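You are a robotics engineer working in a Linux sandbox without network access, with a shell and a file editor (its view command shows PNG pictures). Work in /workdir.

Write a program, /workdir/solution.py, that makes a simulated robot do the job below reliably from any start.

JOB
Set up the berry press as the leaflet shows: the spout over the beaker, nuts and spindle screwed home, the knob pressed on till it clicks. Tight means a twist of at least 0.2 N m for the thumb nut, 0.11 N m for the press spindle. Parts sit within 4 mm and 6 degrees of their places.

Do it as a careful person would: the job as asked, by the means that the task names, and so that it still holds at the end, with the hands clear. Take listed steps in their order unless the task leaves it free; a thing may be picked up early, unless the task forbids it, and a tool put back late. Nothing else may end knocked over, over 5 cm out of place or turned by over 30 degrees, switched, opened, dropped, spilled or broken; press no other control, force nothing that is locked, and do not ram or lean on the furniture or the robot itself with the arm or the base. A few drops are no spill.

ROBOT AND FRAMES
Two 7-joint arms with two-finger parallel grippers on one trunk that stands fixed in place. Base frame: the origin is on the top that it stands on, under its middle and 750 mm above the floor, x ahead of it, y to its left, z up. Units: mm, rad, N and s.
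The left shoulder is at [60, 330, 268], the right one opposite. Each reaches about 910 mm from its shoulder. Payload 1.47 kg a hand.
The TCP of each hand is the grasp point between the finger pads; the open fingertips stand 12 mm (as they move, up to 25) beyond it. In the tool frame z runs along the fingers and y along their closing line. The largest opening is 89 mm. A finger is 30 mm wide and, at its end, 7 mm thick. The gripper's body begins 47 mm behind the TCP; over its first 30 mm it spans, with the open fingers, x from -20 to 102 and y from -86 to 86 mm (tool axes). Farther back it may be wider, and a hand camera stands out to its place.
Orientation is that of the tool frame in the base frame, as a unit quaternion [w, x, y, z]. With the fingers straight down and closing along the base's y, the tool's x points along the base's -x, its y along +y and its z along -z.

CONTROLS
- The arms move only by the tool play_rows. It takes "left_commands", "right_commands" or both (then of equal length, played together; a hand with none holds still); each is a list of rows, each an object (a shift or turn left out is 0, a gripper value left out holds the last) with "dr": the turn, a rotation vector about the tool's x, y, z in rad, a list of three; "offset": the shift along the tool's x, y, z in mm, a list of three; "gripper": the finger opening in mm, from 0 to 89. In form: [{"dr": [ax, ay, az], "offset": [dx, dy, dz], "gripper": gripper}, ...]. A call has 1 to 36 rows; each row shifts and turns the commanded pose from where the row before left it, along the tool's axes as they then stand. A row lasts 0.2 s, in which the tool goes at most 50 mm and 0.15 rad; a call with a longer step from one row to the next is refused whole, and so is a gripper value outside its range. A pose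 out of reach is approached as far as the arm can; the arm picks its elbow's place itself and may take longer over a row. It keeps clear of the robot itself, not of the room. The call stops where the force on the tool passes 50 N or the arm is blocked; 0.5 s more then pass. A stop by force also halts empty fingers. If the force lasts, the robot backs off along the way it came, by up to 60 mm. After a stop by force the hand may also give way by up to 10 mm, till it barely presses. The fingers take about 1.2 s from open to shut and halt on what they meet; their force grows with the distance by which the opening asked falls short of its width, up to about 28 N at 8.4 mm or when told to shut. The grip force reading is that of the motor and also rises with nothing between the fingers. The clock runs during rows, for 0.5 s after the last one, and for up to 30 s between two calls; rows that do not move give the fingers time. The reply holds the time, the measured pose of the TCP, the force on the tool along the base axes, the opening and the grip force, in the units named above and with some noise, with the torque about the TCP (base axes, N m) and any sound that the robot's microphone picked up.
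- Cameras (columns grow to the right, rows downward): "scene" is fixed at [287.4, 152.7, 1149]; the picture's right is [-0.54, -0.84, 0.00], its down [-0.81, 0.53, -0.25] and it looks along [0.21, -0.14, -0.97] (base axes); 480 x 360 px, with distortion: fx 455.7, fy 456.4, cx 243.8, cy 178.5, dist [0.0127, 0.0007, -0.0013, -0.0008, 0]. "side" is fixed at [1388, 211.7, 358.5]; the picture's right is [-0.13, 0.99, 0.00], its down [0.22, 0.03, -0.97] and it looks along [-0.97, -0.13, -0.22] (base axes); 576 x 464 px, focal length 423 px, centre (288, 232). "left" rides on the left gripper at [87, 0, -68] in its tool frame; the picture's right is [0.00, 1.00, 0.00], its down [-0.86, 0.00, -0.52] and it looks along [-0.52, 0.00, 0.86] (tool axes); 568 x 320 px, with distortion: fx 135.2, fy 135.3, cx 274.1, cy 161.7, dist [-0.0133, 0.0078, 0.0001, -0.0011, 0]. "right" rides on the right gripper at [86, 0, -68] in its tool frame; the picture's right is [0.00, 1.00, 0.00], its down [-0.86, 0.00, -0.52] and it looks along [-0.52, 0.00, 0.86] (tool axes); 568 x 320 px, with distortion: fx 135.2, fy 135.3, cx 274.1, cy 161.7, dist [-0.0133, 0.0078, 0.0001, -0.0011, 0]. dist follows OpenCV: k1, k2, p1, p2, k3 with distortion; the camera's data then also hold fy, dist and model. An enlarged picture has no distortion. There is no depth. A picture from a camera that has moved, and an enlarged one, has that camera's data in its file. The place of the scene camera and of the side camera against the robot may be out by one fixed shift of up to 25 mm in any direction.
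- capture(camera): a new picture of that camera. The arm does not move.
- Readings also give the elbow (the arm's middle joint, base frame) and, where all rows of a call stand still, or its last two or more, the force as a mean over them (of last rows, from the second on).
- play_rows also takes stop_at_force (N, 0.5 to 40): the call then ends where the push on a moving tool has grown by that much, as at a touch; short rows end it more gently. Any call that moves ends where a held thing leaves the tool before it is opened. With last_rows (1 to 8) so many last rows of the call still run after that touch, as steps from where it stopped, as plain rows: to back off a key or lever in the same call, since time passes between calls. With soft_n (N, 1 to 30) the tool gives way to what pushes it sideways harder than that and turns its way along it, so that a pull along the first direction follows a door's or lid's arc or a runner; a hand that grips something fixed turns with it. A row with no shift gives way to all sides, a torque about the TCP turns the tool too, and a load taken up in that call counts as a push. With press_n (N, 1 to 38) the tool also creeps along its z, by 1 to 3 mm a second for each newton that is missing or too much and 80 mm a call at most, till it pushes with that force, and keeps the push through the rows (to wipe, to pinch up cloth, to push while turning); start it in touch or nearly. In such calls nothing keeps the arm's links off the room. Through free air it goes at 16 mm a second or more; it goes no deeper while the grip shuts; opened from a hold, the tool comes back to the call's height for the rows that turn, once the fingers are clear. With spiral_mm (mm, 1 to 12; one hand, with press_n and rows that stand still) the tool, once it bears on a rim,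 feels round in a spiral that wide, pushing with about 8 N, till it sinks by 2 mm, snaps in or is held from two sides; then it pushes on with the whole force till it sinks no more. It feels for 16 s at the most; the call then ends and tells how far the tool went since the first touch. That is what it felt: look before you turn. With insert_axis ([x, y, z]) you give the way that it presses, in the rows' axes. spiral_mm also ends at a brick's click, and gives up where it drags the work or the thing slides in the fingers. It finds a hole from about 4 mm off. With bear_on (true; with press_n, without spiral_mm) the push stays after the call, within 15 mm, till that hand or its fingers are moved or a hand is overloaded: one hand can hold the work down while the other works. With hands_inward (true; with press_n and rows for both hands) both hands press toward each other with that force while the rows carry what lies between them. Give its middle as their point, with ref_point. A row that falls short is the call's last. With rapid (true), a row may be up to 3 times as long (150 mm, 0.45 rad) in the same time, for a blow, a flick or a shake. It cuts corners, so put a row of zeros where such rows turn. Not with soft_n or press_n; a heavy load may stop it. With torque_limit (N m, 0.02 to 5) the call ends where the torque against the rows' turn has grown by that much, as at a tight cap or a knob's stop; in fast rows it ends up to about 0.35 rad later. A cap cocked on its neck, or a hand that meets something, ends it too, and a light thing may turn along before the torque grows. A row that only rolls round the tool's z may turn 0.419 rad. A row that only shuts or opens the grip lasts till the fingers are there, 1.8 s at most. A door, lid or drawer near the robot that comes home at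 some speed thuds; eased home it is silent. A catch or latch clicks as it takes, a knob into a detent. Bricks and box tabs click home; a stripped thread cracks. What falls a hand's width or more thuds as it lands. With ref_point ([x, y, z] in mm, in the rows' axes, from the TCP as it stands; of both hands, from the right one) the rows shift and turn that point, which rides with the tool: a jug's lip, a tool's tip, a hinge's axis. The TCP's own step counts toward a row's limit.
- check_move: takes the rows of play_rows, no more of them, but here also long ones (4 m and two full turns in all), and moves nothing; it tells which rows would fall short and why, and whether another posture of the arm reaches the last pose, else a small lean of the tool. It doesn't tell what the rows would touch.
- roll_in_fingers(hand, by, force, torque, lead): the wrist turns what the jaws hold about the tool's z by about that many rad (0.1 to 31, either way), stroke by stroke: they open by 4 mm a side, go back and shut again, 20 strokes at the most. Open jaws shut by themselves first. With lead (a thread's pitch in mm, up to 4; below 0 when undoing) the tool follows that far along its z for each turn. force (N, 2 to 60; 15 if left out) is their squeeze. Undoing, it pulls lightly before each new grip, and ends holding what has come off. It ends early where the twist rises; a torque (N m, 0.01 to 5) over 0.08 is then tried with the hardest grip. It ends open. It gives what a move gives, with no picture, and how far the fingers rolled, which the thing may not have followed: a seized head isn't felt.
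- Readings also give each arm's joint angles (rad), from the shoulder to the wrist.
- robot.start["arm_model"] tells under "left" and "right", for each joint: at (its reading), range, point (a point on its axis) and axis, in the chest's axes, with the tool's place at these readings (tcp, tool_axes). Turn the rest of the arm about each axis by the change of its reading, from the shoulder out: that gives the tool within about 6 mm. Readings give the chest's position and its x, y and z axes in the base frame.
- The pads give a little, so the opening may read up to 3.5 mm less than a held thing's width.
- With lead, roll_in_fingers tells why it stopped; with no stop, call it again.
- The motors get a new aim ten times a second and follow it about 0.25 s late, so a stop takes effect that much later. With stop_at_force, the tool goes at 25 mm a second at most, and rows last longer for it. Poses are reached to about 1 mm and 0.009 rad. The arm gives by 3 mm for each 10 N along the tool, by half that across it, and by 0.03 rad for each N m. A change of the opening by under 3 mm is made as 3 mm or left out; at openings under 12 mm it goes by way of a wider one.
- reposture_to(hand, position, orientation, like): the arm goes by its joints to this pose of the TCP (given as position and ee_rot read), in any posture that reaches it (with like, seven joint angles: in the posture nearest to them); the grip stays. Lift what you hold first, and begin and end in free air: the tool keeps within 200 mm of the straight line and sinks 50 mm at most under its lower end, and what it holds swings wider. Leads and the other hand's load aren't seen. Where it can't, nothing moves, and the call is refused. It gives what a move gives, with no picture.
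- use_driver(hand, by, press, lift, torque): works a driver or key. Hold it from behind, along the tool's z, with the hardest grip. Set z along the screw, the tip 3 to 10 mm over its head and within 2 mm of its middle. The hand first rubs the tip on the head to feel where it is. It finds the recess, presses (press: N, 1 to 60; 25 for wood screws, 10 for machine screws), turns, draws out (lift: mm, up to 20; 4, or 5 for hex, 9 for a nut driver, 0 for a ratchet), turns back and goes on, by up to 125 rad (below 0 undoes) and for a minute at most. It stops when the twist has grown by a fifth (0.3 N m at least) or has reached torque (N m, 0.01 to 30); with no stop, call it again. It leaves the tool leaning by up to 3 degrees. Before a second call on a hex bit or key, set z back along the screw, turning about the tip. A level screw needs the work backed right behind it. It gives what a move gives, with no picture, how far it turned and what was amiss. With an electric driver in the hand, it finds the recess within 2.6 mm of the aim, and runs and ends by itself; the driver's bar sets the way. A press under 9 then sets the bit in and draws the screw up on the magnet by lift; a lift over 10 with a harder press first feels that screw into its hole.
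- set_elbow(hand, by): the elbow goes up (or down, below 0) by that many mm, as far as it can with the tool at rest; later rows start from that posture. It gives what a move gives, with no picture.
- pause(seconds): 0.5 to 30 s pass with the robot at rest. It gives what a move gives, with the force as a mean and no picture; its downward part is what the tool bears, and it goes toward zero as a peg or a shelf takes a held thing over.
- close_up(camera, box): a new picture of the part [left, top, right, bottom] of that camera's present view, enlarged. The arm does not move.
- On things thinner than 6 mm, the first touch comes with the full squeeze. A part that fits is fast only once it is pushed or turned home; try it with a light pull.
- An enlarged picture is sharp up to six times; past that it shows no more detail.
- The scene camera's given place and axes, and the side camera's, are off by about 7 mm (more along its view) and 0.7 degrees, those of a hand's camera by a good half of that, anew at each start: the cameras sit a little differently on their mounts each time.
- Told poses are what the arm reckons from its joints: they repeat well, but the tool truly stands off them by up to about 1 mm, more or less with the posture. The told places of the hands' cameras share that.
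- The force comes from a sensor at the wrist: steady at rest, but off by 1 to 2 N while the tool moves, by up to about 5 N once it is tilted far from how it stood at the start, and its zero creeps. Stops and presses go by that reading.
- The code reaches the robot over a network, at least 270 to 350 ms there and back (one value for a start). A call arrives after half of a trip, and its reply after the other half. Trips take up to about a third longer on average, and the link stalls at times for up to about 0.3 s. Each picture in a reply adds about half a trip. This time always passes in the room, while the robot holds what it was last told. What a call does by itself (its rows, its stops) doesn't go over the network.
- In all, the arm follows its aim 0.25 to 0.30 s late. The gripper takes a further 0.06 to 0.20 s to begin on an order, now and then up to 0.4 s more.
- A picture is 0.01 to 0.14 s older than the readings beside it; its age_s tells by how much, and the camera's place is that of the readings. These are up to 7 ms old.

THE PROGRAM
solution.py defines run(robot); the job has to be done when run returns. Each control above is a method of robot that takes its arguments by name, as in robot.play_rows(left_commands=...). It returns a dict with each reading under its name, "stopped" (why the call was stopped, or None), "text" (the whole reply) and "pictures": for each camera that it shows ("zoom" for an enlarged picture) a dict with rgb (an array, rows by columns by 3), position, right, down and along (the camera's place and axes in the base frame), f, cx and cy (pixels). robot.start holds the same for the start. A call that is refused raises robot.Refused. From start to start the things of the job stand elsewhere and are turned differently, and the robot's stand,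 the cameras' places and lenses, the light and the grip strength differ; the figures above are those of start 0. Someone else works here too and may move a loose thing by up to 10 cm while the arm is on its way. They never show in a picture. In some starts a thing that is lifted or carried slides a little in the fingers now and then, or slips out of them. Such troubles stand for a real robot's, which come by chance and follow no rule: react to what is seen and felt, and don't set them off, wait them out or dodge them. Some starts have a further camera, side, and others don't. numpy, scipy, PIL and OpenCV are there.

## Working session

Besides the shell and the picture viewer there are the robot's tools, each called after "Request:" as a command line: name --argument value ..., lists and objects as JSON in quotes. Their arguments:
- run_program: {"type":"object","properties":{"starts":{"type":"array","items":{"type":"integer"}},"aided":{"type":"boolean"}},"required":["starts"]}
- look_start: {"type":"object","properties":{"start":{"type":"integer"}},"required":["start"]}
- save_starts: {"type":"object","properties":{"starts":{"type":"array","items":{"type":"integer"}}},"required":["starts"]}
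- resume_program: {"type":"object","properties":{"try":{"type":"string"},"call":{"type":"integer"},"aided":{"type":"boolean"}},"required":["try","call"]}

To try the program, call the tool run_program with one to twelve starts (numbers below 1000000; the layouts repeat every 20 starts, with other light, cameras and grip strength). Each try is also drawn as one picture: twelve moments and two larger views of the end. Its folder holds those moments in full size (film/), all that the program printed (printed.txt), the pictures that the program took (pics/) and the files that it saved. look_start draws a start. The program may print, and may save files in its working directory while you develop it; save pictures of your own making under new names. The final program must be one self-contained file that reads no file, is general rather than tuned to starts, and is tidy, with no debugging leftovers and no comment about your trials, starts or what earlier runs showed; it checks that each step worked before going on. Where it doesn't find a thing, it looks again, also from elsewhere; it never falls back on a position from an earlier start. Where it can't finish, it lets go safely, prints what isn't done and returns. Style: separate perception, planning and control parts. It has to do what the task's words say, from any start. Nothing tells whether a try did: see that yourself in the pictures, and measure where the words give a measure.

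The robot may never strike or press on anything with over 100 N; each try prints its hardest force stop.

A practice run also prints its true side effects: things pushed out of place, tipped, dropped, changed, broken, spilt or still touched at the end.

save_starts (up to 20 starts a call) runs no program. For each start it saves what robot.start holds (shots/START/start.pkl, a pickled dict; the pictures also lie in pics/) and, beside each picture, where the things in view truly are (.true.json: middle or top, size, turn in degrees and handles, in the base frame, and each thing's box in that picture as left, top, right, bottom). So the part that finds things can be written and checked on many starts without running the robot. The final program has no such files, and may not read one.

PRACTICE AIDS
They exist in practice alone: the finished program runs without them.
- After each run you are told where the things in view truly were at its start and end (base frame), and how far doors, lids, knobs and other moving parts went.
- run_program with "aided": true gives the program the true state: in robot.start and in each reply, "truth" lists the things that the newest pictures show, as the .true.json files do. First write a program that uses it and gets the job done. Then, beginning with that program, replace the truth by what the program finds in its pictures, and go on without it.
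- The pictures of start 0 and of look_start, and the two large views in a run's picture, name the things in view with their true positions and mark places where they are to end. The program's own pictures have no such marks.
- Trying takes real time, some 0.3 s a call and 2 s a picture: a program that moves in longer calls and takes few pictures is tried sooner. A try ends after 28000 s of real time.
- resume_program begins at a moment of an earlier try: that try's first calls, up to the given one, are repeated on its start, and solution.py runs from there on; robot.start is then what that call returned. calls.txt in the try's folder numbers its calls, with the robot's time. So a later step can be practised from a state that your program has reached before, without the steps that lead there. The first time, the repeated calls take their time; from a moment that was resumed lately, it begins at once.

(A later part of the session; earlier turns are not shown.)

```bash
cd /workdir; cat src/00_head.py src/10_geometry.py src/15_shapes.py src/17_things.py
```

```text
"""Sets up the berry press as its leaflet shows.

Order of work: beaker, juice pan, basket, pressing plate, cross beam, two thumb nuts,
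spindle, star knob.  The file has five parts: geometry, perception, planning, control
and the job itself.  Units are mm, rad, N and s, in the robot's base frame.
"""
import copy
from contextlib import suppress
from dataclasses import dataclass, field, replace
from typing import Callable

import cv2
import numpy as np
from scipy.spatial.transform import Rotation
# ======================================================================================
# Geometry
# ======================================================================================

X, Y, Z = np.eye(3)
CORNERS = np.array([(x, y, z) for x in (-1, 1) for y in (-1, 1) for z in (-1, 1)])


def vec(x, y, z):
    return np.array([x, y, z], float)


def unit(v):
    return v / np.linalg.norm(v)


def turn(rotation_vector):
    """The rotation matrix of a rotation vector."""
    return cv2.Rodrigues(np.asarray(rotation_vector, float))[0]


def turn_of(matrix):
    """The rotation vector of a rotation matrix."""
    return Rotation.from_matrix(matrix).as_rotvec()


def heading(angle):
    return vec(np.cos(angle), np.sin(angle), 0)


def bearing(v):
    return float(np.arctan2(v[1], v[0]))


def wrap(angle, period=2 * np.pi):
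    return (angle + period / 2) % period - period / 2


def flat_distance(a, b):
    return float(np.hypot(a[0] - b[0], a[1] - b[1]))


class Pose:
    """A rigid placement: a position p and a rotation matrix R."""

    def __init__(self, p=(0, 0, 0), R=None):
        self.p = np.array(p, float)
        self.R = np.eye(3) if R is None else np.array(R, float)

    @staticmethod
    def upright(p, yaw=0.0):
        return Pose(p, turn(Z * yaw))

    def __matmul__(self, other):
        if isinstance(other, Pose):
            return Pose(self.R @ other.p + self.p, self.R @ other.R)
        return np.asarray(other, float) @ self.R.T + self.p

    def inverse(self):
        return Pose(-self.R.T @ self.p, self.R.T)

    def shifted(self, by):
        return Pose(self.p + by, self.R)

    def at_height(self, z):
        return Pose(vec(self.p[0], self.p[1], z), self.R)

    def nudged(self, twist):
        """Shifted along and turned about its own axes."""
        return self @ Pose(twist[:3], turn(twist[3:]))

    def toward(self, other, share):
        spin = turn(turn_of(self.R.T @ other.R) * share)
        return Pose(self.p + share * (other.p - self.p), self.R @ spin)

    def gap(self, other):
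        """The distance and the angle to another pose."""
        return np.linalg.norm(other.p - self.p), np.linalg.norm(turn_of(self.R.T @ other.R))

    def turned(self, angle):
        """Turned about its own z."""
        return Pose(self.p, self.R @ turn(Z * angle))

    @property
    def yaw(self):
        return bearing(self.R[:, 0])

    @property
    def tilt(self):
        return float(np.arccos(np.clip(self.R[2, 2], -1, 1)))


class Solid:
    """A box, or a cylinder along its own z with an optional bore, for clearance and for hiding."""

    def __init__(self, pose, half, bore=None):
        self.pose, self.half, self.bore = pose, np.array(half, float), bore

    @staticmethod
    def box(xs, ys, zs):
        bounds = np.sort(np.array([xs, ys, zs], float), axis=1)
        return Solid(Pose(bounds.mean(1)), np.diff(bounds, axis=1)[:, 0] / 2)

    @staticmethod
    def cylinder(radius, zs, x=0.0, y=0.0, bore=-np.inf):
        return Solid(Pose((x, y, np.mean(zs))), (radius, radius, (zs[1] - zs[0]) / 2), bore)

    def at(self, pose):
        return Solid(pose @ self.pose, self.half, self.bore)

    def distance(self, points):
        local = np.abs((points - self.pose.p) @ self.pose.R)
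        excess = local - self.half
        if self.bore is not None:
            radius = np.hypot(local[:, 0], local[:, 1])
            excess = np.c_[np.maximum(radius - self.half[0], self.bore - radius), excess[:, 2]]
        return np.linalg.norm(np.maximum(excess, 0), axis=1) + np.minimum(excess.max(1), 0)

    def gap(self, spheres):
        """The smallest gap to spheres, given as rows of x, y, z and radius."""
        return float((self.distance(spheres[:, :3]) - spheres[:, 3]).min())

    def hides(self, eye, points):
        """Which of the points lie behind this solid as seen from the eye."""
        start = (eye - self.pose.p) @ self.pose.R
        ray = (points - eye) @ self.pose.R + 1e-9
        low, high = (-self.half - start) / ray, (self.half - start) / ray
        enter = np.maximum(np.minimum(low, high).max(-1), 0)
        leave = np.minimum(np.maximum(low, high).min(-1), 0.99)
        if self.bore is None:
            return enter < leave
        square = (ray[:, :2] ** 2).sum(1)
        middle = -(ray[:, :2] @ start[:2]) / square
        miss = start[:2] @ start[:2] - square * middle ** 2
        outer, inner = (np.sqrt(np.maximum(r ** 2 - miss, 0) / square) for r in (self.half[0], max(self.bore, 0)))
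        enter, leave = np.maximum(enter, middle - outer), np.minimum(leave, middle + outer)
        return (enter < leave) & ((enter < middle - inner) | (leave > middle + inner))


def hidden_by(solids, eye, points):
    hidden = np.zeros(len(points), bool)
    for solid in solids:
        hidden |= solid.hides(eye, points)
    return hidden


def spheres_at(pose, spheres):
    return np.c_[pose @ spheres[:, :3], spheres[:, 3]]


def looking_down(azimuth, lean=0.0):
    """The tool's rotation with the fingers down and the camera toward the azimuth.

    A positive lean turns the fingers toward the camera's side, about their closing line.
    """
    return turn(Z * azimuth) @ np.diag([1.0, -1.0, -1.0]) @ turn(Y * lean)


def all_round(count):
    return np.arange(count) * 2 * np.pi / count
# ======================================================================================
# Geometry: outlines.  An outline is a function of the eye's place in a thing's own frame
# that gives the points and tangents of the edges seen from there.
# ======================================================================================

MAT_TOP, MAT_HALF_LENGTH, MAT_FRONT, MAT_BACK = 12.0, 420.0, -230.0, 120.0
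BOARD_TOP, DISH_FLOOR, DISH_RIM = 28.3, 72.0, 76.0
POST_OFFSET, POST_RADIUS, POST_SHOULDER, STUD_TOP = 88.0, 7.5, 161.6, 189.0
RECESS = vec(0, -94.6, 24.0)
BLOCK_PLACE, BLOCK_HEIGHT = vec(170, 65, MAT_TOP), 22.0
SPOUT_HEIGHT, SPOUT_RADIUS = 13.3, 4.2
BEAM_THICKNESS, NUT_HUB, KNOB_HUB, KNOB_HEIGHT = 14.0, 7.7, 10.0, 26.0
SPINDLE_PITCH, THREAD_LENGTH, HEX_TOP, SPINDLE_LENGTH, HEX_CORNER = 4.0, 50.0, 66.0, 77.0, 12.7


def curves(*pieces):
    return np.vstack([p[0] for p in pieces]), np.vstack([p[1] for p in pieces])


def only(piece, keep):
    return piece[0][keep], piece[1][keep]


def arc(centre, radius, count, middle=0.0, half=np.pi):
    angles = middle + half * ((np.arange(count) + 0.5) / count * 2 - 1)
    cos, sin = np.cos(angles), np.sin(angles)
    return centre + radius * np.c_[cos, sin, 0 * cos], np.c_[-sin, cos, 0 * cos]


def segment(a, b, count):
    shares = (np.arange(count)[:, None] + 0.5) / count
    return a + shares * (b - a), np.tile(unit(b - a), (count, 1))


def polygon(corners, count):
    return curves(*[segment(a, b, count) for a, b in zip(corners, np.roll(corners, -1, 0))])


def facing(eye, contour):
    """The part of a level, anticlockwise contour whose wall faces the eye."""
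    points, tangents = contour
    return only(contour, ((eye - points) * np.cross(tangents, Z)).sum(1) > 0)


def prism(eye, contour, bottom, top):
    """The upper and lower edges of a level contour drawn out from bottom to top."""
    upper, lower = (contour[0] + Z * top, contour[1]), (contour[0] + Z * bottom, contour[1])
    return curves(upper if eye[2] > top else facing(eye, upper), lower if eye[2] < bottom else facing(eye, lower))


def flanks(eye, a, b, radius, count):
    """The two silhouette lines of the cylinder from a to b."""
    axis = unit(b - a)
    out = eye - a - axis * ((eye - a) @ axis)
    lean = radius / max(np.linalg.norm(out), 1e-6)
    if lean >= 0.9:
        return np.zeros((0, 3)), np.zeros((0, 3))
    offsets = [radius * (lean * unit(out) + side * np.sqrt(1 - lean ** 2) * np.cross(axis, unit(out)))
               for side in (-1, 1)]
    return curves(*[segment(a + o, b + o, count) for o in offsets])


def drum(eye, radius, bottom, top, count):
    return curves(prism(eye, arc(0 * Z, radius, count), bottom, top),
                  flanks(eye, Z * bottom, Z * top, radius, max(int(count * (top - bottom) / radius / 9), 2)))


def both_ends(radius, length, count):
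    return curves(arc(0 * Z, radius, count), arc(Z * length, radius, count))


def outside(eye, piece, *solids):
    """A piece of an outline without what the solids hide."""
    return only(piece, ~hidden_by(solids, eye, piece[0]))


def placed(outline, pose):
    """The outline of a thing that stands at a pose in another frame."""
    def in_frame(eye):
        points, tangents = outline(pose.inverse() @ eye)
        return pose @ points, tangents @ pose.R.T
    return in_frame


def stud_outline(eye):
    """A post's upper end; the origin is on the table under it."""
    shoulder = outside(eye, arc(Z * POST_SHOULDER, POST_RADIUS, 16), Solid.cylinder(4, (POST_SHOULDER, STUD_TOP)))
    return curves(shoulder, arc(Z * STUD_TOP, 3.0, 8),
                  flanks(eye, Z * 100, Z * 160, POST_RADIUS, 10), flanks(eye, Z * 168, Z * 186, 4.0, 6))


def studs_outline(eye):
    return curves(*[placed(stud_outline, Pose(X * x))(eye) for x in (-POST_OFFSET, POST_OFFSET)])


def dish_outline(eye):
    return curves(arc(Z * DISH_RIM, 67, 60), arc(Z * DISH_RIM, 63.1, 60))


def board_outline(eye):
    z = BOARD_TOP
    edges = curves(segment(vec(-100, -127, z), vec(100, -127, z), 24), segment(vec(-100, 77, z), vec(100, 77, z), 24),
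                   segment(vec(-112, -115, z), vec(-112, 65, z), 20), segment(vec(112, -115, z), vec(112, 65, z), 20),
                   arc(vec(0, RECESS[1], z), 24.1, 36))
    return outside(eye, edges, Solid.cylinder(70, (DISH_RIM - 12, DISH_RIM)))


def stand_outline(eye):
    """The bare stand: origin on the table under its spindle axis, posts along x, recess at -y."""
    return curves(board_outline(eye), dish_outline(eye), studs_outline(eye))


def block_outline(eye):
    square = polygon(20.0 * np.array([[1, 1, 0], [-1, 1, 0], [-1, -1, 0], [1, -1, 0]]), 12)
    return curves(prism(eye, square, 0, BLOCK_HEIGHT), arc(Z * BLOCK_HEIGHT, 7.35, 24))


def beaker_outline(eye):
    """It is clear, so the inner edges of its mouth and of its floor show from every side."""
    return curves(drum(eye, 23, 0, 40, 48), arc(Z * 40, 20, 48), arc(Z * 4, 20, 48))


def pan_outline(eye):
    """The spout points along -y."""
    spout = flanks(eye, vec(0, -63, SPOUT_HEIGHT), vec(0, -91, SPOUT_HEIGHT), SPOUT_RADIUS, 20)
    return curves(drum(eye, 62, 0, 24, 72), arc(Z * 24, 59, 72), outside(eye, spout, Solid.cylinder(62, (0, 24))))


def basket_outline(eye):
    return curves(drum(eye, 45, 3, 60, 64), arc(Z * 60, 42, 64))


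def plate_outline(eye):
    disc = outside(eye, drum(eye, 40.5, 0, 5, 72), Solid.cylinder(11.5, (5, 35.7)))
    boss = curves(arc(Z * 35.7, 11, 20), flanks(eye, Z * 13, Z * 35, 11, 6))
    return curves(disc, outside(eye, boss, Solid.cylinder(40.5, (0, 5))))


def beam_outline(eye):
    """The beam lies along x."""
    angles = np.linspace(0.9, np.pi - 0.9, 12)
    boss = (np.c_[35.7 * np.cos(angles), 19.7 * np.sin(angles), 0 * angles],
            np.array([unit(vec(-35.7 * np.sin(a), 19.7 * np.cos(a), 0)) for a in angles]))
    half = curves(arc(X * POST_OFFSET, 12.7, 14, 0, np.pi / 2), segment(vec(86, 13, 0), vec(30, 13, 0), 14), boss,
                  segment(vec(-30, 13, 0), vec(-86, 13, 0), 14))
    holes = [arc(vec(x, 0, BEAM_THICKNESS), r, 16) for x, r in ((-POST_OFFSET, 4.4), (0, 7.1), (POST_OFFSET, 4.4))]
    return curves(prism(eye, curves(half, (-half[0], -half[1])), 0, BEAM_THICKNESS), *holes)


def nut_outline(eye):
    wheel = outside(eye, drum(eye, 13.85, 5, 16, 42), Solid.cylinder(NUT_HUB, (0, 4.9)))
    hub = outside(eye, drum(eye, NUT_HUB, 0, 5, 21), Solid.cylinder(14, (5.1, 16)))
    return curves(wheel, hub, outside(eye, both_ends(4.2, 16, 18), Solid.cylinder(NUT_HUB, (0.1, 15.9))))


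def knob_outline(eye):
    """One of the six lobes points along x."""
    star = curves(*[arc(19 * heading(a), 8.5, 12, a, 1.45) for a in all_round(6)])
    body = [Solid.cylinder(8.2, (11.7, 25.7), *19 * heading(a)[:2]) for a in all_round(6)]
    body += [Solid.cylinder(18, (11.7, 25.7)), Solid.cylinder(KNOB_HUB - 0.3, (0.3, 11.4))]
    edges = curves(prism(eye, star, 11.4, KNOB_HEIGHT), drum(eye, KNOB_HUB, 0, 11.4, 24), arc(0 * Z, 5.2, 16))
    return outside(eye, edges, *body)


def spindle_outline(eye):
    """The origin is at the thread's tip, z runs to the pin, and a corner of the hexagon points along x."""
    corners = np.array([HEX_CORNER * heading(a) for a in all_round(6)])
    lit = ((eye - corners) * (corners + np.roll(corners, -1, 0))).sum(1) > 0
    ridges = [segment(c + Z * THREAD_LENGTH, c + Z * HEX_TOP, 5) for c in corners[lit | np.roll(lit, 1)]]
    head = curves(prism(eye, polygon(corners, 6), THREAD_LENGTH, HEX_TOP), *ridges)
    shading = [flanks(eye, Z * 2, Z * (THREAD_LENGTH - 2), radius, 12) for radius in (2.0, 5.3)]
    ends = curves(*shading, facing(eye, arc(Z * 0.5, 5.2, 12)),
                  flanks(eye, Z * HEX_TOP, Z * (SPINDLE_LENGTH - 1), 5, 5),
                  prism(eye, arc(0 * Z, 4.2, 14), SPINDLE_LENGTH, SPINDLE_LENGTH))
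    pin, thread = Solid.cylinder(5, (HEX_TOP, SPINDLE_LENGTH)), Solid.cylinder(6, (0, THREAD_LENGTH))
    return curves(outside(eye, head, pin, thread),
                  outside(eye, ends, Solid.cylinder(HEX_CORNER - 1, (THREAD_LENGTH, HEX_TOP))))
# ======================================================================================
# Geometry: the hand, the parts and where they belong
# ======================================================================================

PAD_HALF_WIDTH = 15.0


def finger_reach(opening):
    """How far the fingertips stand beyond the TCP; they swing on 55 mm links."""
    return np.sqrt(55 ** 2 - (opening / 2 - 9) ** 2) - 30


def hand_solids(opening):
    """What hides things from the hand's own camera, in the tool frame."""
    tip, inner = finger_reach(opening) + 1, opening / 2 - 0.5
    solids = [Solid.box((-38, 38), (-52, 52), (-150, -46))]
    for side in (-1, 1):
        solids += [Solid.box((-16, 16), (side * inner, side * (inner + 8.5)), (tip - 43, tip)),
                   Solid.box((-10, 10), (side * inner, side * (inner + 16)), (tip - 43, tip - 9)),
                   Solid.box((-19, 19), (side * inner, side * (inner + 22)), (-50, tip - 34)),
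                   Solid.box((-14, 14), (0, side * (inner + 50)), (-70, tip - 50))]
    return solids


def hand_spheres(opening):
    """The room that the hand takes, in the tool frame."""
    tip, inner = finger_reach(opening), opening / 2
    spheres = [(92, 0, -87, 26), (60, 0, -115, 20), (-49, 0, -105, 25), (0, 0, -130, 42), (0, 0, -180, 46)]
    for side in (-1, 1):
        spheres += [(x, side * (inner + 3.5), tip - back, 3.5) for x in (-11.5, 0, 11.5) for back in (3.5, 14, 26, 38)]
        spheres += [(0, side * (inner + 7), tip - back, 8) for back in (16, 28)]
        spheres += [(0, side * (inner + 10), tip - 42, 15), (0, side * (inner / 2 + 36), -45, 17),
                    (0, side * (inner / 2 + 44), -62, 18), (0, side * 22, -80, 34)]
    return np.array(spheres, float)


@dataclass
class Grip:
    """A way to hold a part: the tool's pose and the pads' contact in the part's frame."""
    pose: Pose
    contact: np.ndarray
    width: float
    opening: float
    cost: float


def grip_from_above(contact, floor, width, opening, azimuth=0.0, lean=0.0, cost=0.0):
    """floor is the height that the lowest corner of a finger goes down to."""
    R = looking_down(azimuth, np.radians(lean))
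    tip_height = floor + PAD_HALF_WIDTH * abs(np.sin(np.radians(lean)))
    tip = contact + R[:, 2] * (tip_height - contact[2]) / R[2, 2]
    return Grip(Pose(tip - R[:, 2] * finger_reach(width), R), contact, width, opening, cost)


def grips_across(contact, floor, width, cost=0.0):
    """Grips from outside: straight or leaning, with a roomy or a tight opening."""
    return [grip_from_above(contact, floor, width, width + room, 0, lean, cost + abs(lean) / 12 + (room < 10))
            for lean in (0, 15, -15, 30, -30, 42) for room in (15, 8)]


def grips_on_wall(radius, height, floor, angles):
    return [grip_from_above(radius * heading(a) + Z * height, floor, 5, 18, a + side * np.pi / 2)
            for a in angles for side in (-1, 1)]


def grips_on_lying(rest, contact, width, leans, azimuths=(0.0, np.pi), cost=0.0):
    """Grips on a part that lies on its side, given in its own frame."""
    grips = [grip_from_above(rest @ contact, 1.5, width, width + room, azimuth, lean,
                             cost + abs(lean - leans[0]) / 12 + (room < 10))
             for azimuth in azimuths for lean in leans for room in (12, 7)]
    return [replace(grip, pose=rest.inverse() @ grip.pose, contact=contact) for grip in grips]


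def grips_for_tipping(rest, contact, width, swing):
    """Grips with which a part can be tipped by swing about its y while the hand stays off the floor.

    The hand can lean less far with its camera underneath.  Low parts need the pads' very corners.
    """
    grips = []
    for azimuth, lean in ((0, -0.39 * swing), (np.pi, 0.61 * swing)):
        R = rest.R.T @ looking_down(azimuth + np.pi * (swing < 0), lean * np.sign(swing))
        grips += [Grip(Pose(contact + R @ vec(aside, 0, depth - finger_reach(width)), R), contact, width,
                       min(width + 14, 89), (8 - depth) / 3 + abs(aside) / 6)
                  for depth in (8, 4, 1, -1, -2.5) for aside in (0, 3, -3, 6, -6)]
    return grips


@dataclass(eq=False)
class Kind:
    """What is known of a thing.  Its frame stands at its foot, with z along its axis.

    symmetry tells in how many turns about z it looks the same, 0 for a round thing.
    rest is how it lies on the mat: its pose over an upright frame there, and the height of
    the edges that it then shows best from above.  plain is the support that its outline
    needs for a sighting, and texture the size of the detail that is blurred away first.
    tilts are the angles, in degrees, at which it may come to lie after a fall, and waist
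    the height and the width at which it is then taken to be set right.
    """
    name: str
    outline: Callable
    solids: list
    symmetry: int = 1
    grips: list = field(default_factory=list)
    rest: tuple = None
    plain: float = 0.6
    texture: float = 0.0
    tilts: tuple = ()
    waist: tuple = None

    @property
    def turns(self):
        return all_round(self.symmetry or 24)

    @property
    def top_view(self):
        """Its edges from straight above as it rests."""
        return placed(self.outline, self.rest[0])(Z * 5000)

    @property
    def radius(self):
        return np.linalg.norm(self.top_view[0][:, :2], axis=1).max()

    @property
    def reversal(self):
        """The motion that turns it end for end on the spot."""
        return Pose(Z * max(solid.pose.p[2] + solid.half[2] for solid in self.solids), turn(Y * np.pi))

    def tipped(self, tilt):
        """Its pose over an upright frame on the floor when it lies tilted about its y."""
        cos, sin = np.cos(tilt), np.sin(tilt)
        lowest = min(s.pose.p[2] * cos - s.half[2] * abs(cos) - s.half[0] * sin for s in self.solids)
        return Pose((-self.waist[0] * sin, 0, -lowest), turn(Y * tilt))

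    def bounds(self, pose, margin):
        """Points all round it as it stands at a pose."""
        return pose @ np.vstack([solid.pose @ (CORNERS * (solid.half + margin)) for solid in self.solids])


# The surroundings, in the stand's frame.
TABLE = Solid.box((-MAT_HALF_LENGTH - 150, MAT_HALF_LENGTH + 150), (MAT_FRONT - 35, MAT_BACK + 100), (-30, 0))
MAT = Solid.box((-MAT_HALF_LENGTH, MAT_HALF_LENGTH), (MAT_FRONT, MAT_BACK), (0, MAT_TOP))
BOARD = Solid.box((-112, 112), (-127, 77), (MAT_TOP, BOARD_TOP))
LEAFLET = Solid(Pose((10, 222, 132), turn(X * -0.53)), (240, 3, 154))
KITCHENWARE = Solid.box((250, 600), (150, 500), (0, 200))

UPRIGHT = Pose()
LYING = Pose((-38.3, 0, 5.97), turn(Y * np.radians(84.5)))

STAND = Kind("stand", stand_outline, [
    BOARD, Solid.cylinder(40, (BOARD_TOP, 62)),
    Solid.cylinder(67, (62, DISH_FLOOR)), Solid.cylinder(67, (DISH_FLOOR, DISH_RIM), bore=63),
    *[Solid.cylinder(radius, (BOARD_TOP, top), x) for x in (-POST_OFFSET, POST_OFFSET)
      for radius, top in ((14, 36.5), (POST_RADIUS, POST_SHOULDER), (4, STUD_TOP))]],
    rest=(Pose(-Z * MAT_TOP), DISH_RIM - MAT_TOP), plain=0.45)
BLOCK = Kind("block", block_outline, [Solid.box((-20, 20), (-20, 20), (0, BLOCK_HEIGHT))], 4,
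             rest=(UPRIGHT, BLOCK_HEIGHT))
BEAKER = Kind("beaker", beaker_outline, [Solid.cylinder(23, (0, 40), bore=20)], 0,
              grips_across(Z * 30, 16, 45), (UPRIGHT, 40), 0.45, tilts=(90,), waist=(22, 45))
PAN = Kind("pan", pan_outline,
           [Solid.cylinder(62, (0, 24), bore=59), Solid.cylinder(62, (0, 3)), Solid.box((-5, 5), (-92, -62), (9, 18))],
           1, grips_on_wall(59.6, 17, 10.5, np.radians(np.arange(-60, 241, 15))), (UPRIGHT, 24))
BASKET = Kind("basket", basket_outline, [Solid.cylinder(45, (0, 60), bore=42), Solid.cylinder(45, (0, 42))], 0,
              grips_on_wall(42.1, 52, 45.5, [0]), (UPRIGHT, 60))
PLATE = Kind("plate", plate_outline, [Solid.cylinder(40.5, (0, 5)), Solid.cylinder(11, (5, 35.7))], 0,
             grips_across(Z * 26, 14, 21.6), (UPRIGHT, 5), tilts=(134,), waist=(2.5, 80))
BEAM = Kind("beam", beam_outline,
            [Solid.box((-101, 101), (-13, 13), (0, BEAM_THICKNESS)), Solid.cylinder(20, (0, BEAM_THICKNESS))], 2,
            grips_across(Z * 7, 1.5, 39.3) + grips_across(vec(-50, 0, 7), 1.5, 25.6, 3)
            + grips_across(vec(50, 0, 7), 1.5, 25.6, 3), (UPRIGHT, BEAM_THICKNESS))
NUT = Kind("thumb nut", nut_outline, [Solid.cylinder(13.7, (5, 16)), Solid.cylinder(NUT_HUB, (0, 5))], 0,
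           grips_across(Z * 10.5, 3, 26.8), (UPRIGHT, 16), tilts=(36, 90, 180), waist=(10.5, 26.8))
SPINDLE = Kind("spindle", spindle_outline,
               [Solid.cylinder(6, (0, SPINDLE_LENGTH)), Solid.cylinder(HEX_CORNER, (THREAD_LENGTH, HEX_TOP))], 6,
               grips_on_lying(LYING, Z * 58, 24.9, (0, 15, -15, 30, -30))
               + grips_on_lying(LYING, Z * 68, 24.9, (0, 15, -15), cost=2)
               + grips_on_lying(LYING, Z * 29, 11.8, (0, 15, -15), cost=1)
               + grips_on_lying(LYING, Z * SPINDLE_LENGTH / 2, 77, (10, -10, 20, -20), (-np.pi / 2, np.pi / 2), 5),
               (LYING, 11), 0.52, 1.0)
KNOB = Kind("knob", knob_outline, [Solid.cylinder(26, (11.4, KNOB_HEIGHT)), Solid.cylinder(KNOB_HUB, (0, 11.4))], 6,
            grips_across(Z * 19, 10, 51.9), (UPRIGHT, KNOB_HEIGHT), 0.45, tilts=(35, 90, 180), waist=(18.7, 51.9))
NUT_TOP_GRIPS = NUT.grips[:2]
SPINDLE_SIDE_GRIPS = grips_on_lying(LYING, Z * 58, 24.9, (-18, -10, -25), [0.0])
SPINDLE_TOP_GRIPS = [grip_from_above(Z * 58, 48, 21.6, 40, np.pi / 2)]


@dataclass(eq=False)
class Thing:
    """A thing in the room; pose is None while its place isn't known.  Once handled, it may have fallen over."""
    kind: Kind
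    pose: Pose = None
    handled: bool = False
    fitted: bool = False

    @property
    def solids(self):
        return [] if self.pose is None else [solid.at(self.pose) for solid in self.kind.solids]


@dataclass
class Thread:
    """travel is the way from first resting on the thread to home, pace the turn in one row."""
    pitch: float
    travel: float
    torque: float
    pace: float


@dataclass(eq=False)
class Seat:
    """Where a part is to be set down, in the frame of the thing that takes it.

    entry is the height above that place at which the two may first touch.  grips are those
    that may bring the part there, and turns are its turns about its z that will do.  Once
    there, it is screwed along a thread, or pressed till it clicks, or just let go.  A part
    that lies on its side is first stood up in the seat named by via.  pegs are the points
    of the seat that the held part would hide; it is held to one side while they are looked at.
    """
    base: Thing
    place: Pose
    entry: float
    grips: list
    turns: np.ndarray = field(default_factory=lambda: all_round(24))
    thread: Thread = None
    clicks: bool = False
    via: "Seat" = None
    pegs: tuple = ()

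    @property
    def pose(self):
        return self.base.pose @ self.place

    def nearest(self, pose):
        """The seated pose that is turned most like the given one."""
        spin = (self.pose.inverse() @ pose).yaw
        return self.pose.turned(spin if len(self.turns) > 2 else min(self.turns, key=lambda a: abs(wrap(a - spin))))


class Workplace:
    """All that is known of the things on the table."""

    def __init__(self):
        self.stand, self.block = Thing(STAND), Thing(BLOCK)
        self.parts = [Thing(kind) for kind in (PAN, BASKET, PLATE, BEAM, KNOB, SPINDLE, NUT, NUT, BEAKER)]
        self.robot_solids = []

    def all_of(self, kind):
        return [part for part in self.parts if part.kind is kind]

    @property
    def loose_parts(self):
        return [part for part in self.parts if not part.fitted]

    def on_floor(self, points):
        """The points of the board, the mat or the table that lie under the given ones."""
        local = self.stand.pose.inverse() @ points
        tops = [top * (np.abs(local - solid.pose.p) < solid.half)[..., :2].all(-1, keepdims=True)
                for solid, top in ((MAT, MAT_TOP), (BOARD, BOARD_TOP))]
        return points * [1, 1, 0] + Z * np.max(tops, 0)

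    def solids(self, *without):
        things = [self.stand, self.block, *self.parts]
        return [solid for thing in things if thing not in without for solid in thing.solids]

    def obstacles(self, *without):
        return self.solids(*without) + self.robot_solids + [solid.at(self.stand.pose) for solid in (LEAFLET, KITCHENWARE)]
```

```bash
cd /workdir; cat src/20_fit.py src/25_find.py
```

```text
# ======================================================================================
# Perception: pictures, and the fitting of known outlines to their edges
# ======================================================================================


def camera_pose(picture):
    u, _, vt = np.linalg.svd(np.array([picture[k] for k in ("right", "down", "along")], float).T)
    return Pose(picture["position"], u @ vt)


class View:
    """An enlarged (hence undistorted) picture with its camera.

    mount corrects the told camera pose.  blockers are solids that hide what lies behind them.
    """

    def __init__(self, picture, mount=None, blockers=()):
        self.told = camera_pose(picture)
        self.camera = self.told @ (mount or Pose())
        self.f = float(picture["f"])
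        self.centre = np.array([picture["cx"], picture["cy"]], float)
        rgb = np.asarray(picture["rgb"])[..., :3].astype(np.float32)
        self.size = np.array(rgb.shape[1::-1])
        self.blockers = list(blockers)
        self.smooth(16 * np.sqrt(rgb + 4), 0.8)

    def smooth(self, tone, blur):
        self.tone = cv2.GaussianBlur(tone, (0, 0), blur)
        self.grain = max(float(np.median(edge_tensor(self.tone)[2])) ** 0.5, 0.3)
        self._fields = {}

    def blurred(self, blur):
        view = copy.copy(self)
        if blur > 0:
            view.smooth(self.tone, blur)
        return view

    def behind(self, solids):
        """The same view with more things in the way."""
        view = copy.copy(self)
        view.blockers = self.blockers + solids
        return view

    def project(self, points):
        local = (points - self.camera.p) @ self.camera.R
        return local[..., :2] / np.maximum(local[..., 2:], 1.0) * self.f + self.centre

    def scale(self, point):
        """Pixels per millimetre at a point."""
        return self.f / max((point - self.camera.p) @ self.camera.R[:, 2], 1.0)

    def inside(self, pixels, border=3):
        return ((pixels > border) & (pixels < self.size - 1 - border)).all(-1)

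    def shows(self, points):
        seen = self.inside(self.project(points))
        return seen & ~hidden_by(self.blockers, self.camera.p, points) if seen.any() else seen

    def normals(self, points, tangents):
        along = self.project(points + 0.05 * tangents) - self.project(points)
        along /= np.linalg.norm(along, axis=-1, keepdims=True) + 1e-12
        return np.stack([along[..., 1], -along[..., 0]], -1)

    def field(self, blur):
        blur = round(blur * 2) / 2
        if blur not in self._fields:
            self._fields[blur] = edge_field(cv2.GaussianBlur(self.tone, (0, 0), blur) if blur else self.tone)
        return self._fields[blur]


def sample(image, pixels):
    """Bilinear samples of an image at a two-dimensional array of pixels."""
    if pixels.size == 0:
        return np.zeros(pixels.shape[:2] + image.shape[2:], np.float32)
    pixels = np.clip(pixels, -10, 10000).astype(np.float32)
    return cv2.remap(image, pixels[..., 0], pixels[..., 1], cv2.INTER_LINEAR, borderMode=cv2.BORDER_REPLICATE)


def edge_tensor(image):
    gx = cv2.Sobel(image, cv2.CV_32F, 1, 0, scale=1 / 8)
    gy = cv2.Sobel(image, cv2.CV_32F, 0, 1, scale=1 / 8)
    return (gx * gx - gy * gy).sum(2), 2 * (gx * gy).sum(2), (gx * gx + gy * gy).sum(2)


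def edge_field(image, valid=None):
    """Edges as doubled-angle vectors, whose length levels off at 1 on clear edges."""
    c, s, energy = edge_tensor(image)
    floor = 9 * float(np.median(energy if valid is None else energy[valid])) + 0.2
    return np.dstack([c, s]) / (energy + floor)[..., None]


def doubled(normals):
    return np.stack([normals[..., 0] ** 2 - normals[..., 1] ** 2, 2 * normals[..., 0] * normals[..., 1]], -1)


def placed_outline(outline, pose, view):
    """The points and tangents of an outline that a view shows, in the part's own frame."""
    eye = pose.inverse() @ view.camera.p
    points, tangents = outline(eye)
    end_on = np.abs(((points - eye) * tangents).sum(1)) > 0.9 * np.linalg.norm(points - eye, axis=1)
    return only((points, tangents), view.shows(pose @ points) & ~end_on)


def search(views, outline, pose, spans, spins=(0.0,), step=1.0):
    """The best match among a grid of shifts along a pose's own axes and a list of spins about its z.

    Of two that match about as well, the one with the smaller shift is taken.
    """
    ticks = [np.arange(-round(span / step), round(span / step) + 1) * step for span in spans]
    shifts = np.stack(np.meshgrid(*ticks), -1).reshape(-1, 3)
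    likelihood = 1 - 0.1 * ((shifts / np.maximum(spans, 3)) ** 2).sum(1)
    shifts = shifts @ pose.R.T
    scores = np.zeros((len(spins), len(shifts)))
    for view in views:
        edges = view.field(np.clip(0.55 * step * view.scale(pose.p) - 0.5, 0, 5))
        for k, spin in enumerate(spins):
            turned = pose.turned(spin)
            points, tangents = placed_outline(outline, turned, view)
            pixels = view.project(turned @ points + shifts[:, None])
            normals = view.normals(turned @ points, tangents @ turned.R.T)
            scores[k] += ((sample(edges, pixels) * doubled(normals)).sum(-1) * view.inside(pixels)).sum(1)
    spin, shift = np.unravel_index((scores * likelihood).argmax(), scores.shape)
    return pose.turned(spins[spin]).shifted(shifts[shift])


@dataclass
class Matches:
    """Outline points, each with the edge pixel found for it along its normal."""
    view: View
    points: np.ndarray
    pixels: np.ndarray
    normals: np.ndarray
    weights: np.ndarray

    def misses(self, pose):
        return ((self.view.project(pose @ self.points) - self.pixels) * self.normals).sum(1)


def match(view, outline, pose, window):
    points, tangents = placed_outline(outline, pose, view)
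    pixels = view.project(pose @ points)
    normals = view.normals(pose @ points, tangents @ pose.R.T)
    if len(points) == 0:
        return Matches(view, points, pixels, normals, np.zeros(0))
    offsets = np.arange(-window - 1, window + 1.1, 0.5)
    across = pixels[:, None] + offsets[:, None] * normals[:, None]
    along = np.stack([-normals[:, 1], normals[:, 0]], -1)[:, None]
    profile = sum(sample(view.tone, across + k * along) for k in (-3, -1.5, 0, 1.5, 3)) / 5
    slope = np.linalg.norm(profile[:, 2:] - profile[:, :-2], axis=2)
    before, here, after = slope[:, :-2], slope[:, 1:-1], slope[:, 2:]
    offsets = offsets[2:-2]
    merit = ((here > before) & (here >= after)) * np.sqrt(here) * np.exp(-(offsets / window) ** 2)
    pick = np.arange(len(points)), merit.argmax(1)
    a, b, c = before[pick], here[pick], after[pick]
    found = merit.max(1) > 0
    offset = np.where(found, offsets[pick[1]] + 0.25 * (a - c) / np.minimum(a - 2 * b + c, -1e-6), 0)
    weights = found * b ** 2 / (b ** 2 + (2.5 * view.grain) ** 2)
    return Matches(view, points, pixels + offset[:, None] * normals, normals, weights)


def solve(matches, pose, prior, freedom, tolerance, mount=None, mount_freedom=np.zeros(6)):
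    """Robust least squares for a part's pose and, if wanted, for the camera's mount.

    freedom holds the expected size of the three shifts and three turns from prior, in the
    part's own axes; 0 holds one fixed.
    """
    spread = np.r_[freedom, mount_freedom]
    for _ in range(6):
        rows, misses, weights = [], [], []
        for m in matches:
            if mount is not None:
                m.view.camera = m.view.told @ mount
            camera = m.view.camera
            local = camera.inverse() @ (pose @ m.points)
            depth = np.maximum(local[:, 2:], 1.0)
            pull = m.view.f / depth * np.c_[m.normals, -(m.normals * local[:, :2] / depth).sum(1)]
            on_part = pull @ camera.R.T @ pose.R
            rows.append(np.c_[on_part, np.cross(m.points, on_part), -pull, -np.cross(local, pull)])
            misses.append(m.misses(pose))
            weights.append(m.weights)
        J, r = np.vstack(rows) * spread, np.concatenate(misses)
        w = np.concatenate(weights) / (1 + (r / tolerance) ** 2) ** 2
        offs = [prior.inverse() @ pose, mount or Pose()]
        strayed = np.concatenate([np.r_[o.p, turn_of(o.R)] for o in offs])
        strayed = np.divide(strayed, spread, out=np.zeros(12), where=spread > 0)
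        step = -np.linalg.solve(J.T @ (J * w[:, None]) + np.eye(12), J.T @ (w * r) + strayed) * spread
        pose = pose.nudged(step[:6])
        if mount is not None:
            mount = mount.nudged(step[6:])
    for m in matches:
        if mount is not None:
            m.view.camera = m.view.told @ mount
    return pose, mount


def support(views, outline, pose):
    """The share of an outline's visible points that lie on an edge of their own direction."""
    votes = []
    for view in views:
        points, tangents = placed_outline(outline, pose, view)
        normals = view.normals(pose @ points, tangents @ pose.R.T)
        edges = sample(view.field(max(0.25 * view.scale(pose.p), 0.5)), view.project(pose @ points)[None])[0]
        votes += list((edges * doubled(normals)).sum(1))
    return float(np.mean(votes)) if len(votes) >= 25 else 0.0


def refine(views, outline, pose, freedom, windows=(6, 4, 3, 2, 2)):
    """Settles an outline on the nearest edges; gives the pose and its support."""
    prior = pose
    for window in windows:
        matches = [match(view, outline, pose, window) for view in views]
        pose, _ = solve(matches, pose, prior, freedom, window / 3)
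    return pose, support(views, outline, pose)
# ======================================================================================
# Perception: finding things, and telling exactly where they are
# ======================================================================================

CELL = 1.5
FAINT = 0.3


def locate(views, kind, pose, frame, freedom, spans, spins=(0.0,)):
    """Fits a thing's outline near a pose; gives the fitted pose and its support.

    freedom (see solve), the spans of the search along each axis and its spins about z
    are all meant in the given frame.
    """
    inner = frame.inverse() @ pose
    outline = placed(kind.outline, inner)
    views = [view.blurred(kind.texture * view.scale(frame.p))
             for view in views if len(placed_outline(outline, frame, view)[0])]
    if not views:
        return pose, 0.0
    frame, score = refine(views, outline, search(views, outline, frame, spans, spins), freedom)
    return frame @ inner, score


def centre_spout(views, pose):
    """Turns a pan onto the strip that is least like the ground or a shadow on it; edges alone mislead here."""
    angles, radii = np.radians(np.arange(-20, 20.1, 0.25)), np.arange(70, 91, 1.5)
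    points = pose @ (np.array([np.outer(radii, heading(a - np.pi / 2)) for a in angles]) + Z * SPOUT_HEIGHT)
    oddness = np.zeros(len(angles))
    for view in views:
        seen = view.behind([PAN.solids[0].at(pose)]).shows(points.reshape(-1, 3)).reshape(points.shape[:2])
        colours = sample(view.tone, view.project(points))[:, seen.mean(0) > 0.8]
        if colours.size:
            ground = np.median(colours, 0)
            shade = np.minimum((colours * ground).sum(2) / (ground * ground).sum(1), 1)
            odd = ((colours - shade[..., None] * ground) ** 2).sum(2)
            oddness += (odd / (odd + 150)).sum(1)
    strip = np.ones(2 * round(SPOUT_RADIUS / radii.mean() / (angles[1] - angles[0])) + 1)
    return pose.turned(angles[np.convolve(oddness, strip, "same").argmax()]) if oddness.any() else pose


def ripple(view, points):
    """How purely the brightness ripples with the spindle's pitch, along the rows of a 1 mm grid of points."""
    pixels = view.project(points)
    image = cv2.GaussianBlur(sample(view.tone, pixels).mean(2), (1, 0), 0, sigmaY=0.8)
    fine = (image - cv2.GaussianBlur(image, (0, 1), 1.5)) * view.inside(pixels, 4)
    phase = 2 * np.pi / SPINDLE_PITCH * np.arange(image.shape[1], dtype=np.float32)
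    waves = cv2.GaussianBlur(np.dstack([fine * np.cos(phase), fine * np.sin(phase), fine ** 2]), (0, 1), 5)
    share = 2 * (waves[..., 0] ** 2 + waves[..., 1] ** 2) / (waves[..., 2] + (0.7 * view.grain) ** 2)
    return cv2.blur(share ** 2, (41, 5))


def grid(frame, half_x, half_y):
    """Points 1 mm apart in a frame's xy plane."""
    xs, ys = np.meshgrid(np.arange(-half_x, half_x + 1), np.arange(-half_y, half_y + 1))
    return frame @ np.dstack([xs, ys, 0 * xs])


def thread_support(view, spindle):
    """The purest ripple on about that side of a spindle's thread that faces the camera."""
    middle, axis = spindle @ (Z * THREAD_LENGTH / 2), spindle.R[:, 2]
    across = unit(np.cross(view.camera.p - middle, axis))
    frame = Pose(middle, np.c_[axis, across, np.cross(axis, across)]) @ Pose(Z * 5)
    return max(float(ripple(view, grid(frame.turned(spin), 21, 5))[:, 21].max()) for spin in (-0.12, -0.06, 0, 0.06, 0.12))


def locate_part(views, kind, pose):
    """Fits a part that lies or stands near a pose; gives the fitted pose and its support."""
    frame = Pose(np.mean([solid.at(pose).pose.p for solid in kind.solids], 0))
    has_yaw = bool(kind.symmetry) or np.sin(pose.tilt) > 0.2
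    spins = np.arange(-6, 6.1, 1.5) / kind.radius if has_yaw else [0.0]
    pose, score = locate(views, kind, pose, frame, (4, 4, 0.5, 0.003, 0.003, 0.1 * has_yaw), (5, 5, 0), spins)
    if kind is SPINDLE:
        score += min(0.5 * max(thread_support(view, pose) for view in views), 0.2)
    return centre_spout(views, pose) if kind is PAN else pose, score


def locate_in_hand(views, kind, pose, grip, tool, turned_over):
    """Fits a held part.  It may have slid down between the pads, and so also aside once it is turned over."""
    frame = Pose.upright(pose @ grip.contact, bearing(np.cross(tool.R[:, 1], Z)))
    if turned_over:
        return locate(views, kind, pose, frame, (3, 1, 4, 0.002, 0.002, 0.1), (10, 1, 10), (-0.2, -0.1, 0, 0.1, 0.2))
    return locate(views, kind, pose, frame, (0.1, 1, 4, 0.004, 0.006, 0.01 * bool(kind.symmetry)), (0, 1, 10))


def locate_seat(views, seat):
    """How far the views have a seat from where it is taken to be, as a motion in the base frame."""
    mouth, base = seat.place.p + Z * seat.entry, seat.base.pose

    def landmarks(eye):
        edges = seat.base.kind.outline(eye)
        return only(edges, np.abs(edges[0][:, 2] - mouth[2]) < 65)

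    pose, score = locate(views, replace(seat.base.kind, outline=landmarks), base, Pose(base @ mouth),
                         (1.5, 1.5, 0.5, 0, 0, 0.01), (3, 3, 0))
    return pose @ base.inverse() if score > FAINT else Pose()


def footprint(view, height):
    """The first and the last cell of the part of a level plane that a view takes in."""
    pixels = view.size * [[0, 0], [0, 1], [1, 0], [1, 1]]
    rays = np.c_[(pixels - view.centre) / view.f, np.ones(4)] @ view.camera.R.T
    descent = np.maximum(-rays[:, 2:], 0.55 * np.linalg.norm(rays, axis=1, keepdims=True))
    cells = ((view.camera.p + rays * (view.camera.p[2] - height) / descent)[:, :2] / CELL).astype(int)
    return cells.min(0), cells.max(0)


def level_edges(views, height):
    """The views' edges laid onto a level plane; gives the number of the first cell, and the cells."""
    bounds = np.array([footprint(view, height) for view in views])
    first = bounds[:, 0].min(0)
    shape = (bounds[:, 1].max(0) - first)[::-1]
    total, count = np.zeros((*shape, 2), np.float32), np.zeros(shape, np.float32)
    for view, (low, high) in zip(views, bounds):
        xs, ys = np.meshgrid(np.arange(low[0], high[0]) * CELL, np.arange(low[1], high[1]) * CELL)
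        points = np.dstack([xs, ys, np.full(xs.shape, height)])
        pixels, sparse = view.project(points), points[::4, ::4]
        hidden = hidden_by(view.blockers, view.camera.p, sparse.reshape(-1, 3)).reshape(sparse.shape[:2])
        valid = view.inside(pixels, 4) & (cv2.resize(np.float32(hidden), xs.shape[::-1]) == 0)
        if not valid.any():
            continue
        image = sample(cv2.GaussianBlur(view.tone, (0, 0), 0.4 * CELL * view.scale(points[valid].mean(0))), pixels)
        part = np.s_[low[1] - first[1]:high[1] - first[1], low[0] - first[0]:high[0] - first[0]]
        total[part] += edge_field(image, valid) * valid[..., None]
        count[part] += valid
    return first, cv2.GaussianBlur(total / np.maximum(count, 1)[..., None], (0, 0), 0.6)


def peaks(scores, first, allowed, count, floor=MAT_TOP):
    """The highest peaks among the allowed cells, each as its spot on the floor and its row and column."""
    rows, columns = np.nonzero((scores == cv2.dilate(scores, np.ones((13, 13)))) & (scores > 0.2 * scores.max()))
    spots = np.c_[(np.c_[columns, rows] + first) * CELL, np.full(len(rows), floor)]
    free = np.nonzero(allowed(spots))[0]
    return [(spots[k], (rows[k], columns[k])) for k in free[np.argsort(-scores[rows[free], columns[free]])][:count]]


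def template(points, tangents, half):
    cells = np.round(points / CELL).astype(int) + half
    image = np.zeros((2 * half + 1, 2 * half + 1, 2), np.float32)
    np.add.at(image, (cells[:, 1], cells[:, 0]), doubled(np.cross(tangents, Z)) / len(points))
    return image


def candidates(views, kind, count, allowed=lambda spots: np.ones(len(spots), bool), floor=MAT_TOP):
    """The poses, at allowed spots of a floor, in which a thing's level edges best match those in the views."""
    rest, level = kind.rest
    first, edges = level_edges(views, floor + level)
    points, tangents = kind.top_view
    points, tangents = only((points, tangents), (np.abs(points[:, 2] - level) < 8) & (np.abs(tangents[:, 2]) < 0.5))
    half = int(np.linalg.norm(points[:, :2], axis=1).max() / CELL) + 2
    edges = np.pad(edges, ((half, half), (half, half), (0, 0)))
    looks_round = np.abs((points * tangents).sum(1)).max() < 0.1
    yaws = [0.0] if looks_round else np.arange(0, 2 * np.pi / (1 if rest.tilt > 0.1 else kind.symmetry), 3 / half)
    scores, best_yaws = -np.inf, 0.0
    for yaw in yaws:
        R = turn(Z * yaw)
        score = cv2.matchTemplate(edges, template(points @ R.T, tangents @ R.T, half), cv2.TM_CCORR)
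        scores, best_yaws = np.maximum(scores, score), np.where(score > scores, yaw, best_yaws)
    for spot, cell in peaks(scores, first, allowed, count, floor):
        pose = Pose.upright(spot, best_yaws[cell]) @ rest
        if looks_round and kind.symmetry:
            near = [view for view in views if len(placed_outline(kind.outline, pose, view)[0])]
            pose = search(near, kind.outline, pose, (2, 2, 0), all_round(120), 2.0)
        yield pose


def spindle_candidates(views, allowed, on_floor):
    """The shiny spindle has poor edges, so it is sought by the ripple of its thread."""
    found = []
    for view in views:
        low, high = np.array(footprint(view, MAT_TOP + 11)) * CELL
        for yaw in all_round(36)[:18]:
            frame = Pose.upright(np.r_[(low + high) / 2, MAT_TOP + 11], yaw)
            points = grid(frame, *np.abs(frame.R[:2, :2]).T @ (high - low) / 2)
            strength = ripple(view, points)
            best = (strength == cv2.dilate(strength, np.ones((21, 21)))) & (strength > 0.12)
            free = allowed(points[best] - 11 * Z) & view.shows(points[best])
            found += [(peak, view, spot, yaw) for peak, spot in zip(strength[best][free], points[best][free])]
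    for _, view, spot, yaw in sorted(found, key=lambda entry: -entry[0])[:5]:
        for way in (yaw, yaw + np.pi):
            frame = Pose.upright(on_floor(spot + 13 * heading(way)), way)
            spins = np.linspace(-0.2, 0.2, 9)
            yield locate([view], SPINDLE, frame @ LYING, frame, (3, 3, 0, 0, 0, 0.1), (14, 8, 0), spins)[0]


def fallen_candidates(views, kind, allowed, on_floor):
    """All the ways in which a part may lie, fitted at the spots where edges of every direction crowd."""
    first, edges = level_edges(views, MAT_TOP + 12)
    blur = 0.7 * kind.radius / CELL
    crowding = (cv2.GaussianBlur(np.linalg.norm(edges, axis=2), (0, 0), blur)
                - np.linalg.norm(cv2.GaussianBlur(edges, (0, 0), blur), axis=2))
    for spot, _ in peaks(crowding, first, allowed, 5):
        frame = Pose(on_floor(spot))
        sharpest = sorted([view for view in views if view.shows(spot[None] + 12 * Z)[0]],
                          key=lambda view: -view.scale(spot))[:2]
        for tilt in (0, *kind.tilts):
            spins = all_round(36) if tilt % 180 else np.arange(0, 2 * np.pi / (kind.symmetry or 100), 0.1)
            rest = kind.tipped(np.radians(tilt))
            pose = search(sharpest, placed(kind.outline, rest), frame, (16, 16, 0), spins, 2.0) @ rest
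            if tilt % 180 and kind.symmetry:
                pose = search(sharpest, kind.outline, pose, (0, 0, 0), np.arange(0, 2 * np.pi / kind.symmetry, 0.1))
            yield pose


def favoured(sighting):
    """What was expected has a head start on its rivals."""
    return sighting[0], sighting[1] * 1.1


def best_sighting(sightings, least):
    pose, score = max(sightings, key=lambda sighting: sighting[1], default=(None, 0.0))
    return pose if score > least else None


def stand_motion(view, workplace):
    """How far a view has the stand from where it is taken to be, as a motion in the base frame."""
    stand = workplace.stand.pose
    views = [view.behind(workplace.solids(workplace.stand))]
    pose, score = locate(views, STAND, stand, stand, (4, 4, 0.5, 0, 0, 0.03), (15, 15, 0), np.linspace(-0.1, 0.1, 11))
    return pose.at_height(0) @ stand.inverse() if score > STAND.plain else Pose()


def find_stand(view):
    """The stand's pose, or None."""
    poses = [search([view], stand_outline, pose, (6, 6, 12), (-0.02, 0, 0.02), 1.5)
             for pose in candidates([view], STAND, 3)]
    freedom = (5, 5, 10, 0.01, 0.01, 0.03)
    return best_sighting([refine([view], stand_outline, pose, freedom, (3, 2, 2)) for pose in poses], STAND.plain)


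def find_part(views, part, workplace):
    """A part's pose: where it was, or else wherever the views show one of its kind; or None."""
    kind, stand, others = part.kind, workplace.stand.pose, workplace.solids(part)
    views = [view.behind(others + [LEAFLET.at(stand)]) for view in views]

    def on_mat(spots):
        room = np.min([solid.distance(spots + 2 * Z) for solid in others], 0)
        return (room > kind.solids[0].half[:2].min() - 4) & (MAT.at(stand).distance(spots) < 35)

    def on_table(spots):
        room = np.min([solid.distance(workplace.on_floor(spots) + 8 * Z) for solid in others], 0)
        return (room > 0) & (TABLE.at(stand).distance(spots * [1, 1, 0] - Z) < 0)

    def on_own_floor(spots):
        return on_table(spots) & (workplace.on_floor(spots)[:, 2] == spots[:, 2])

    sightings = [favoured(locate_part(views, kind, part.pose))] if part.pose else []
    if part.handled or best_sighting(sightings, kind.plain + 0.2) is None:
        if kind is SPINDLE:
            poses = spindle_candidates(views, on_table, workplace.on_floor)
        elif part.handled and kind.tilts:
            poses = [pose for floor in (MAT_TOP, BOARD_TOP, 0.0) for pose in candidates(views, kind, 2, on_own_floor, floor)]
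            poses += fallen_candidates(views, kind, on_table, workplace.on_floor)
        else:
            poses = candidates(views, kind, 4, on_mat)
        sightings += [locate_part(views, kind, pose) for pose in poses]
    return best_sighting(sightings, kind.plain)


def calibrate(views, stands):
    """The stand's pose, the hand camera's true place against its told one, and their support.

    views show the stand from several sides, and stands are its poses as each has them.
    """
    matches = [match(view, stand_outline, stand, 2) for view, stand in zip(views, stands)]
    prior = Pose.upright(np.mean([stand.p for stand in stands], 0) * [1, 1, 0], stands[0].yaw)
    freedom, mount_freedom = (20, 20, 0, 0, 0, 0.05), (4, 4, 6, 0.007, 0.007, 0.007)
    stand, mount = prior, Pose()
    for tolerance in (50, 10, 3, 1):
        stand, mount = solve(matches, stand, prior, freedom, tolerance, mount, mount_freedom)
    for window in (3, 2):
        matches = [match(view, stand_outline, stand, window) for view in views]
        stand, mount = solve(matches, stand, prior, freedom, window / 3, mount, mount_freedom)
    return stand, mount, min(support([view], stand_outline, stand) for view in views)
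```

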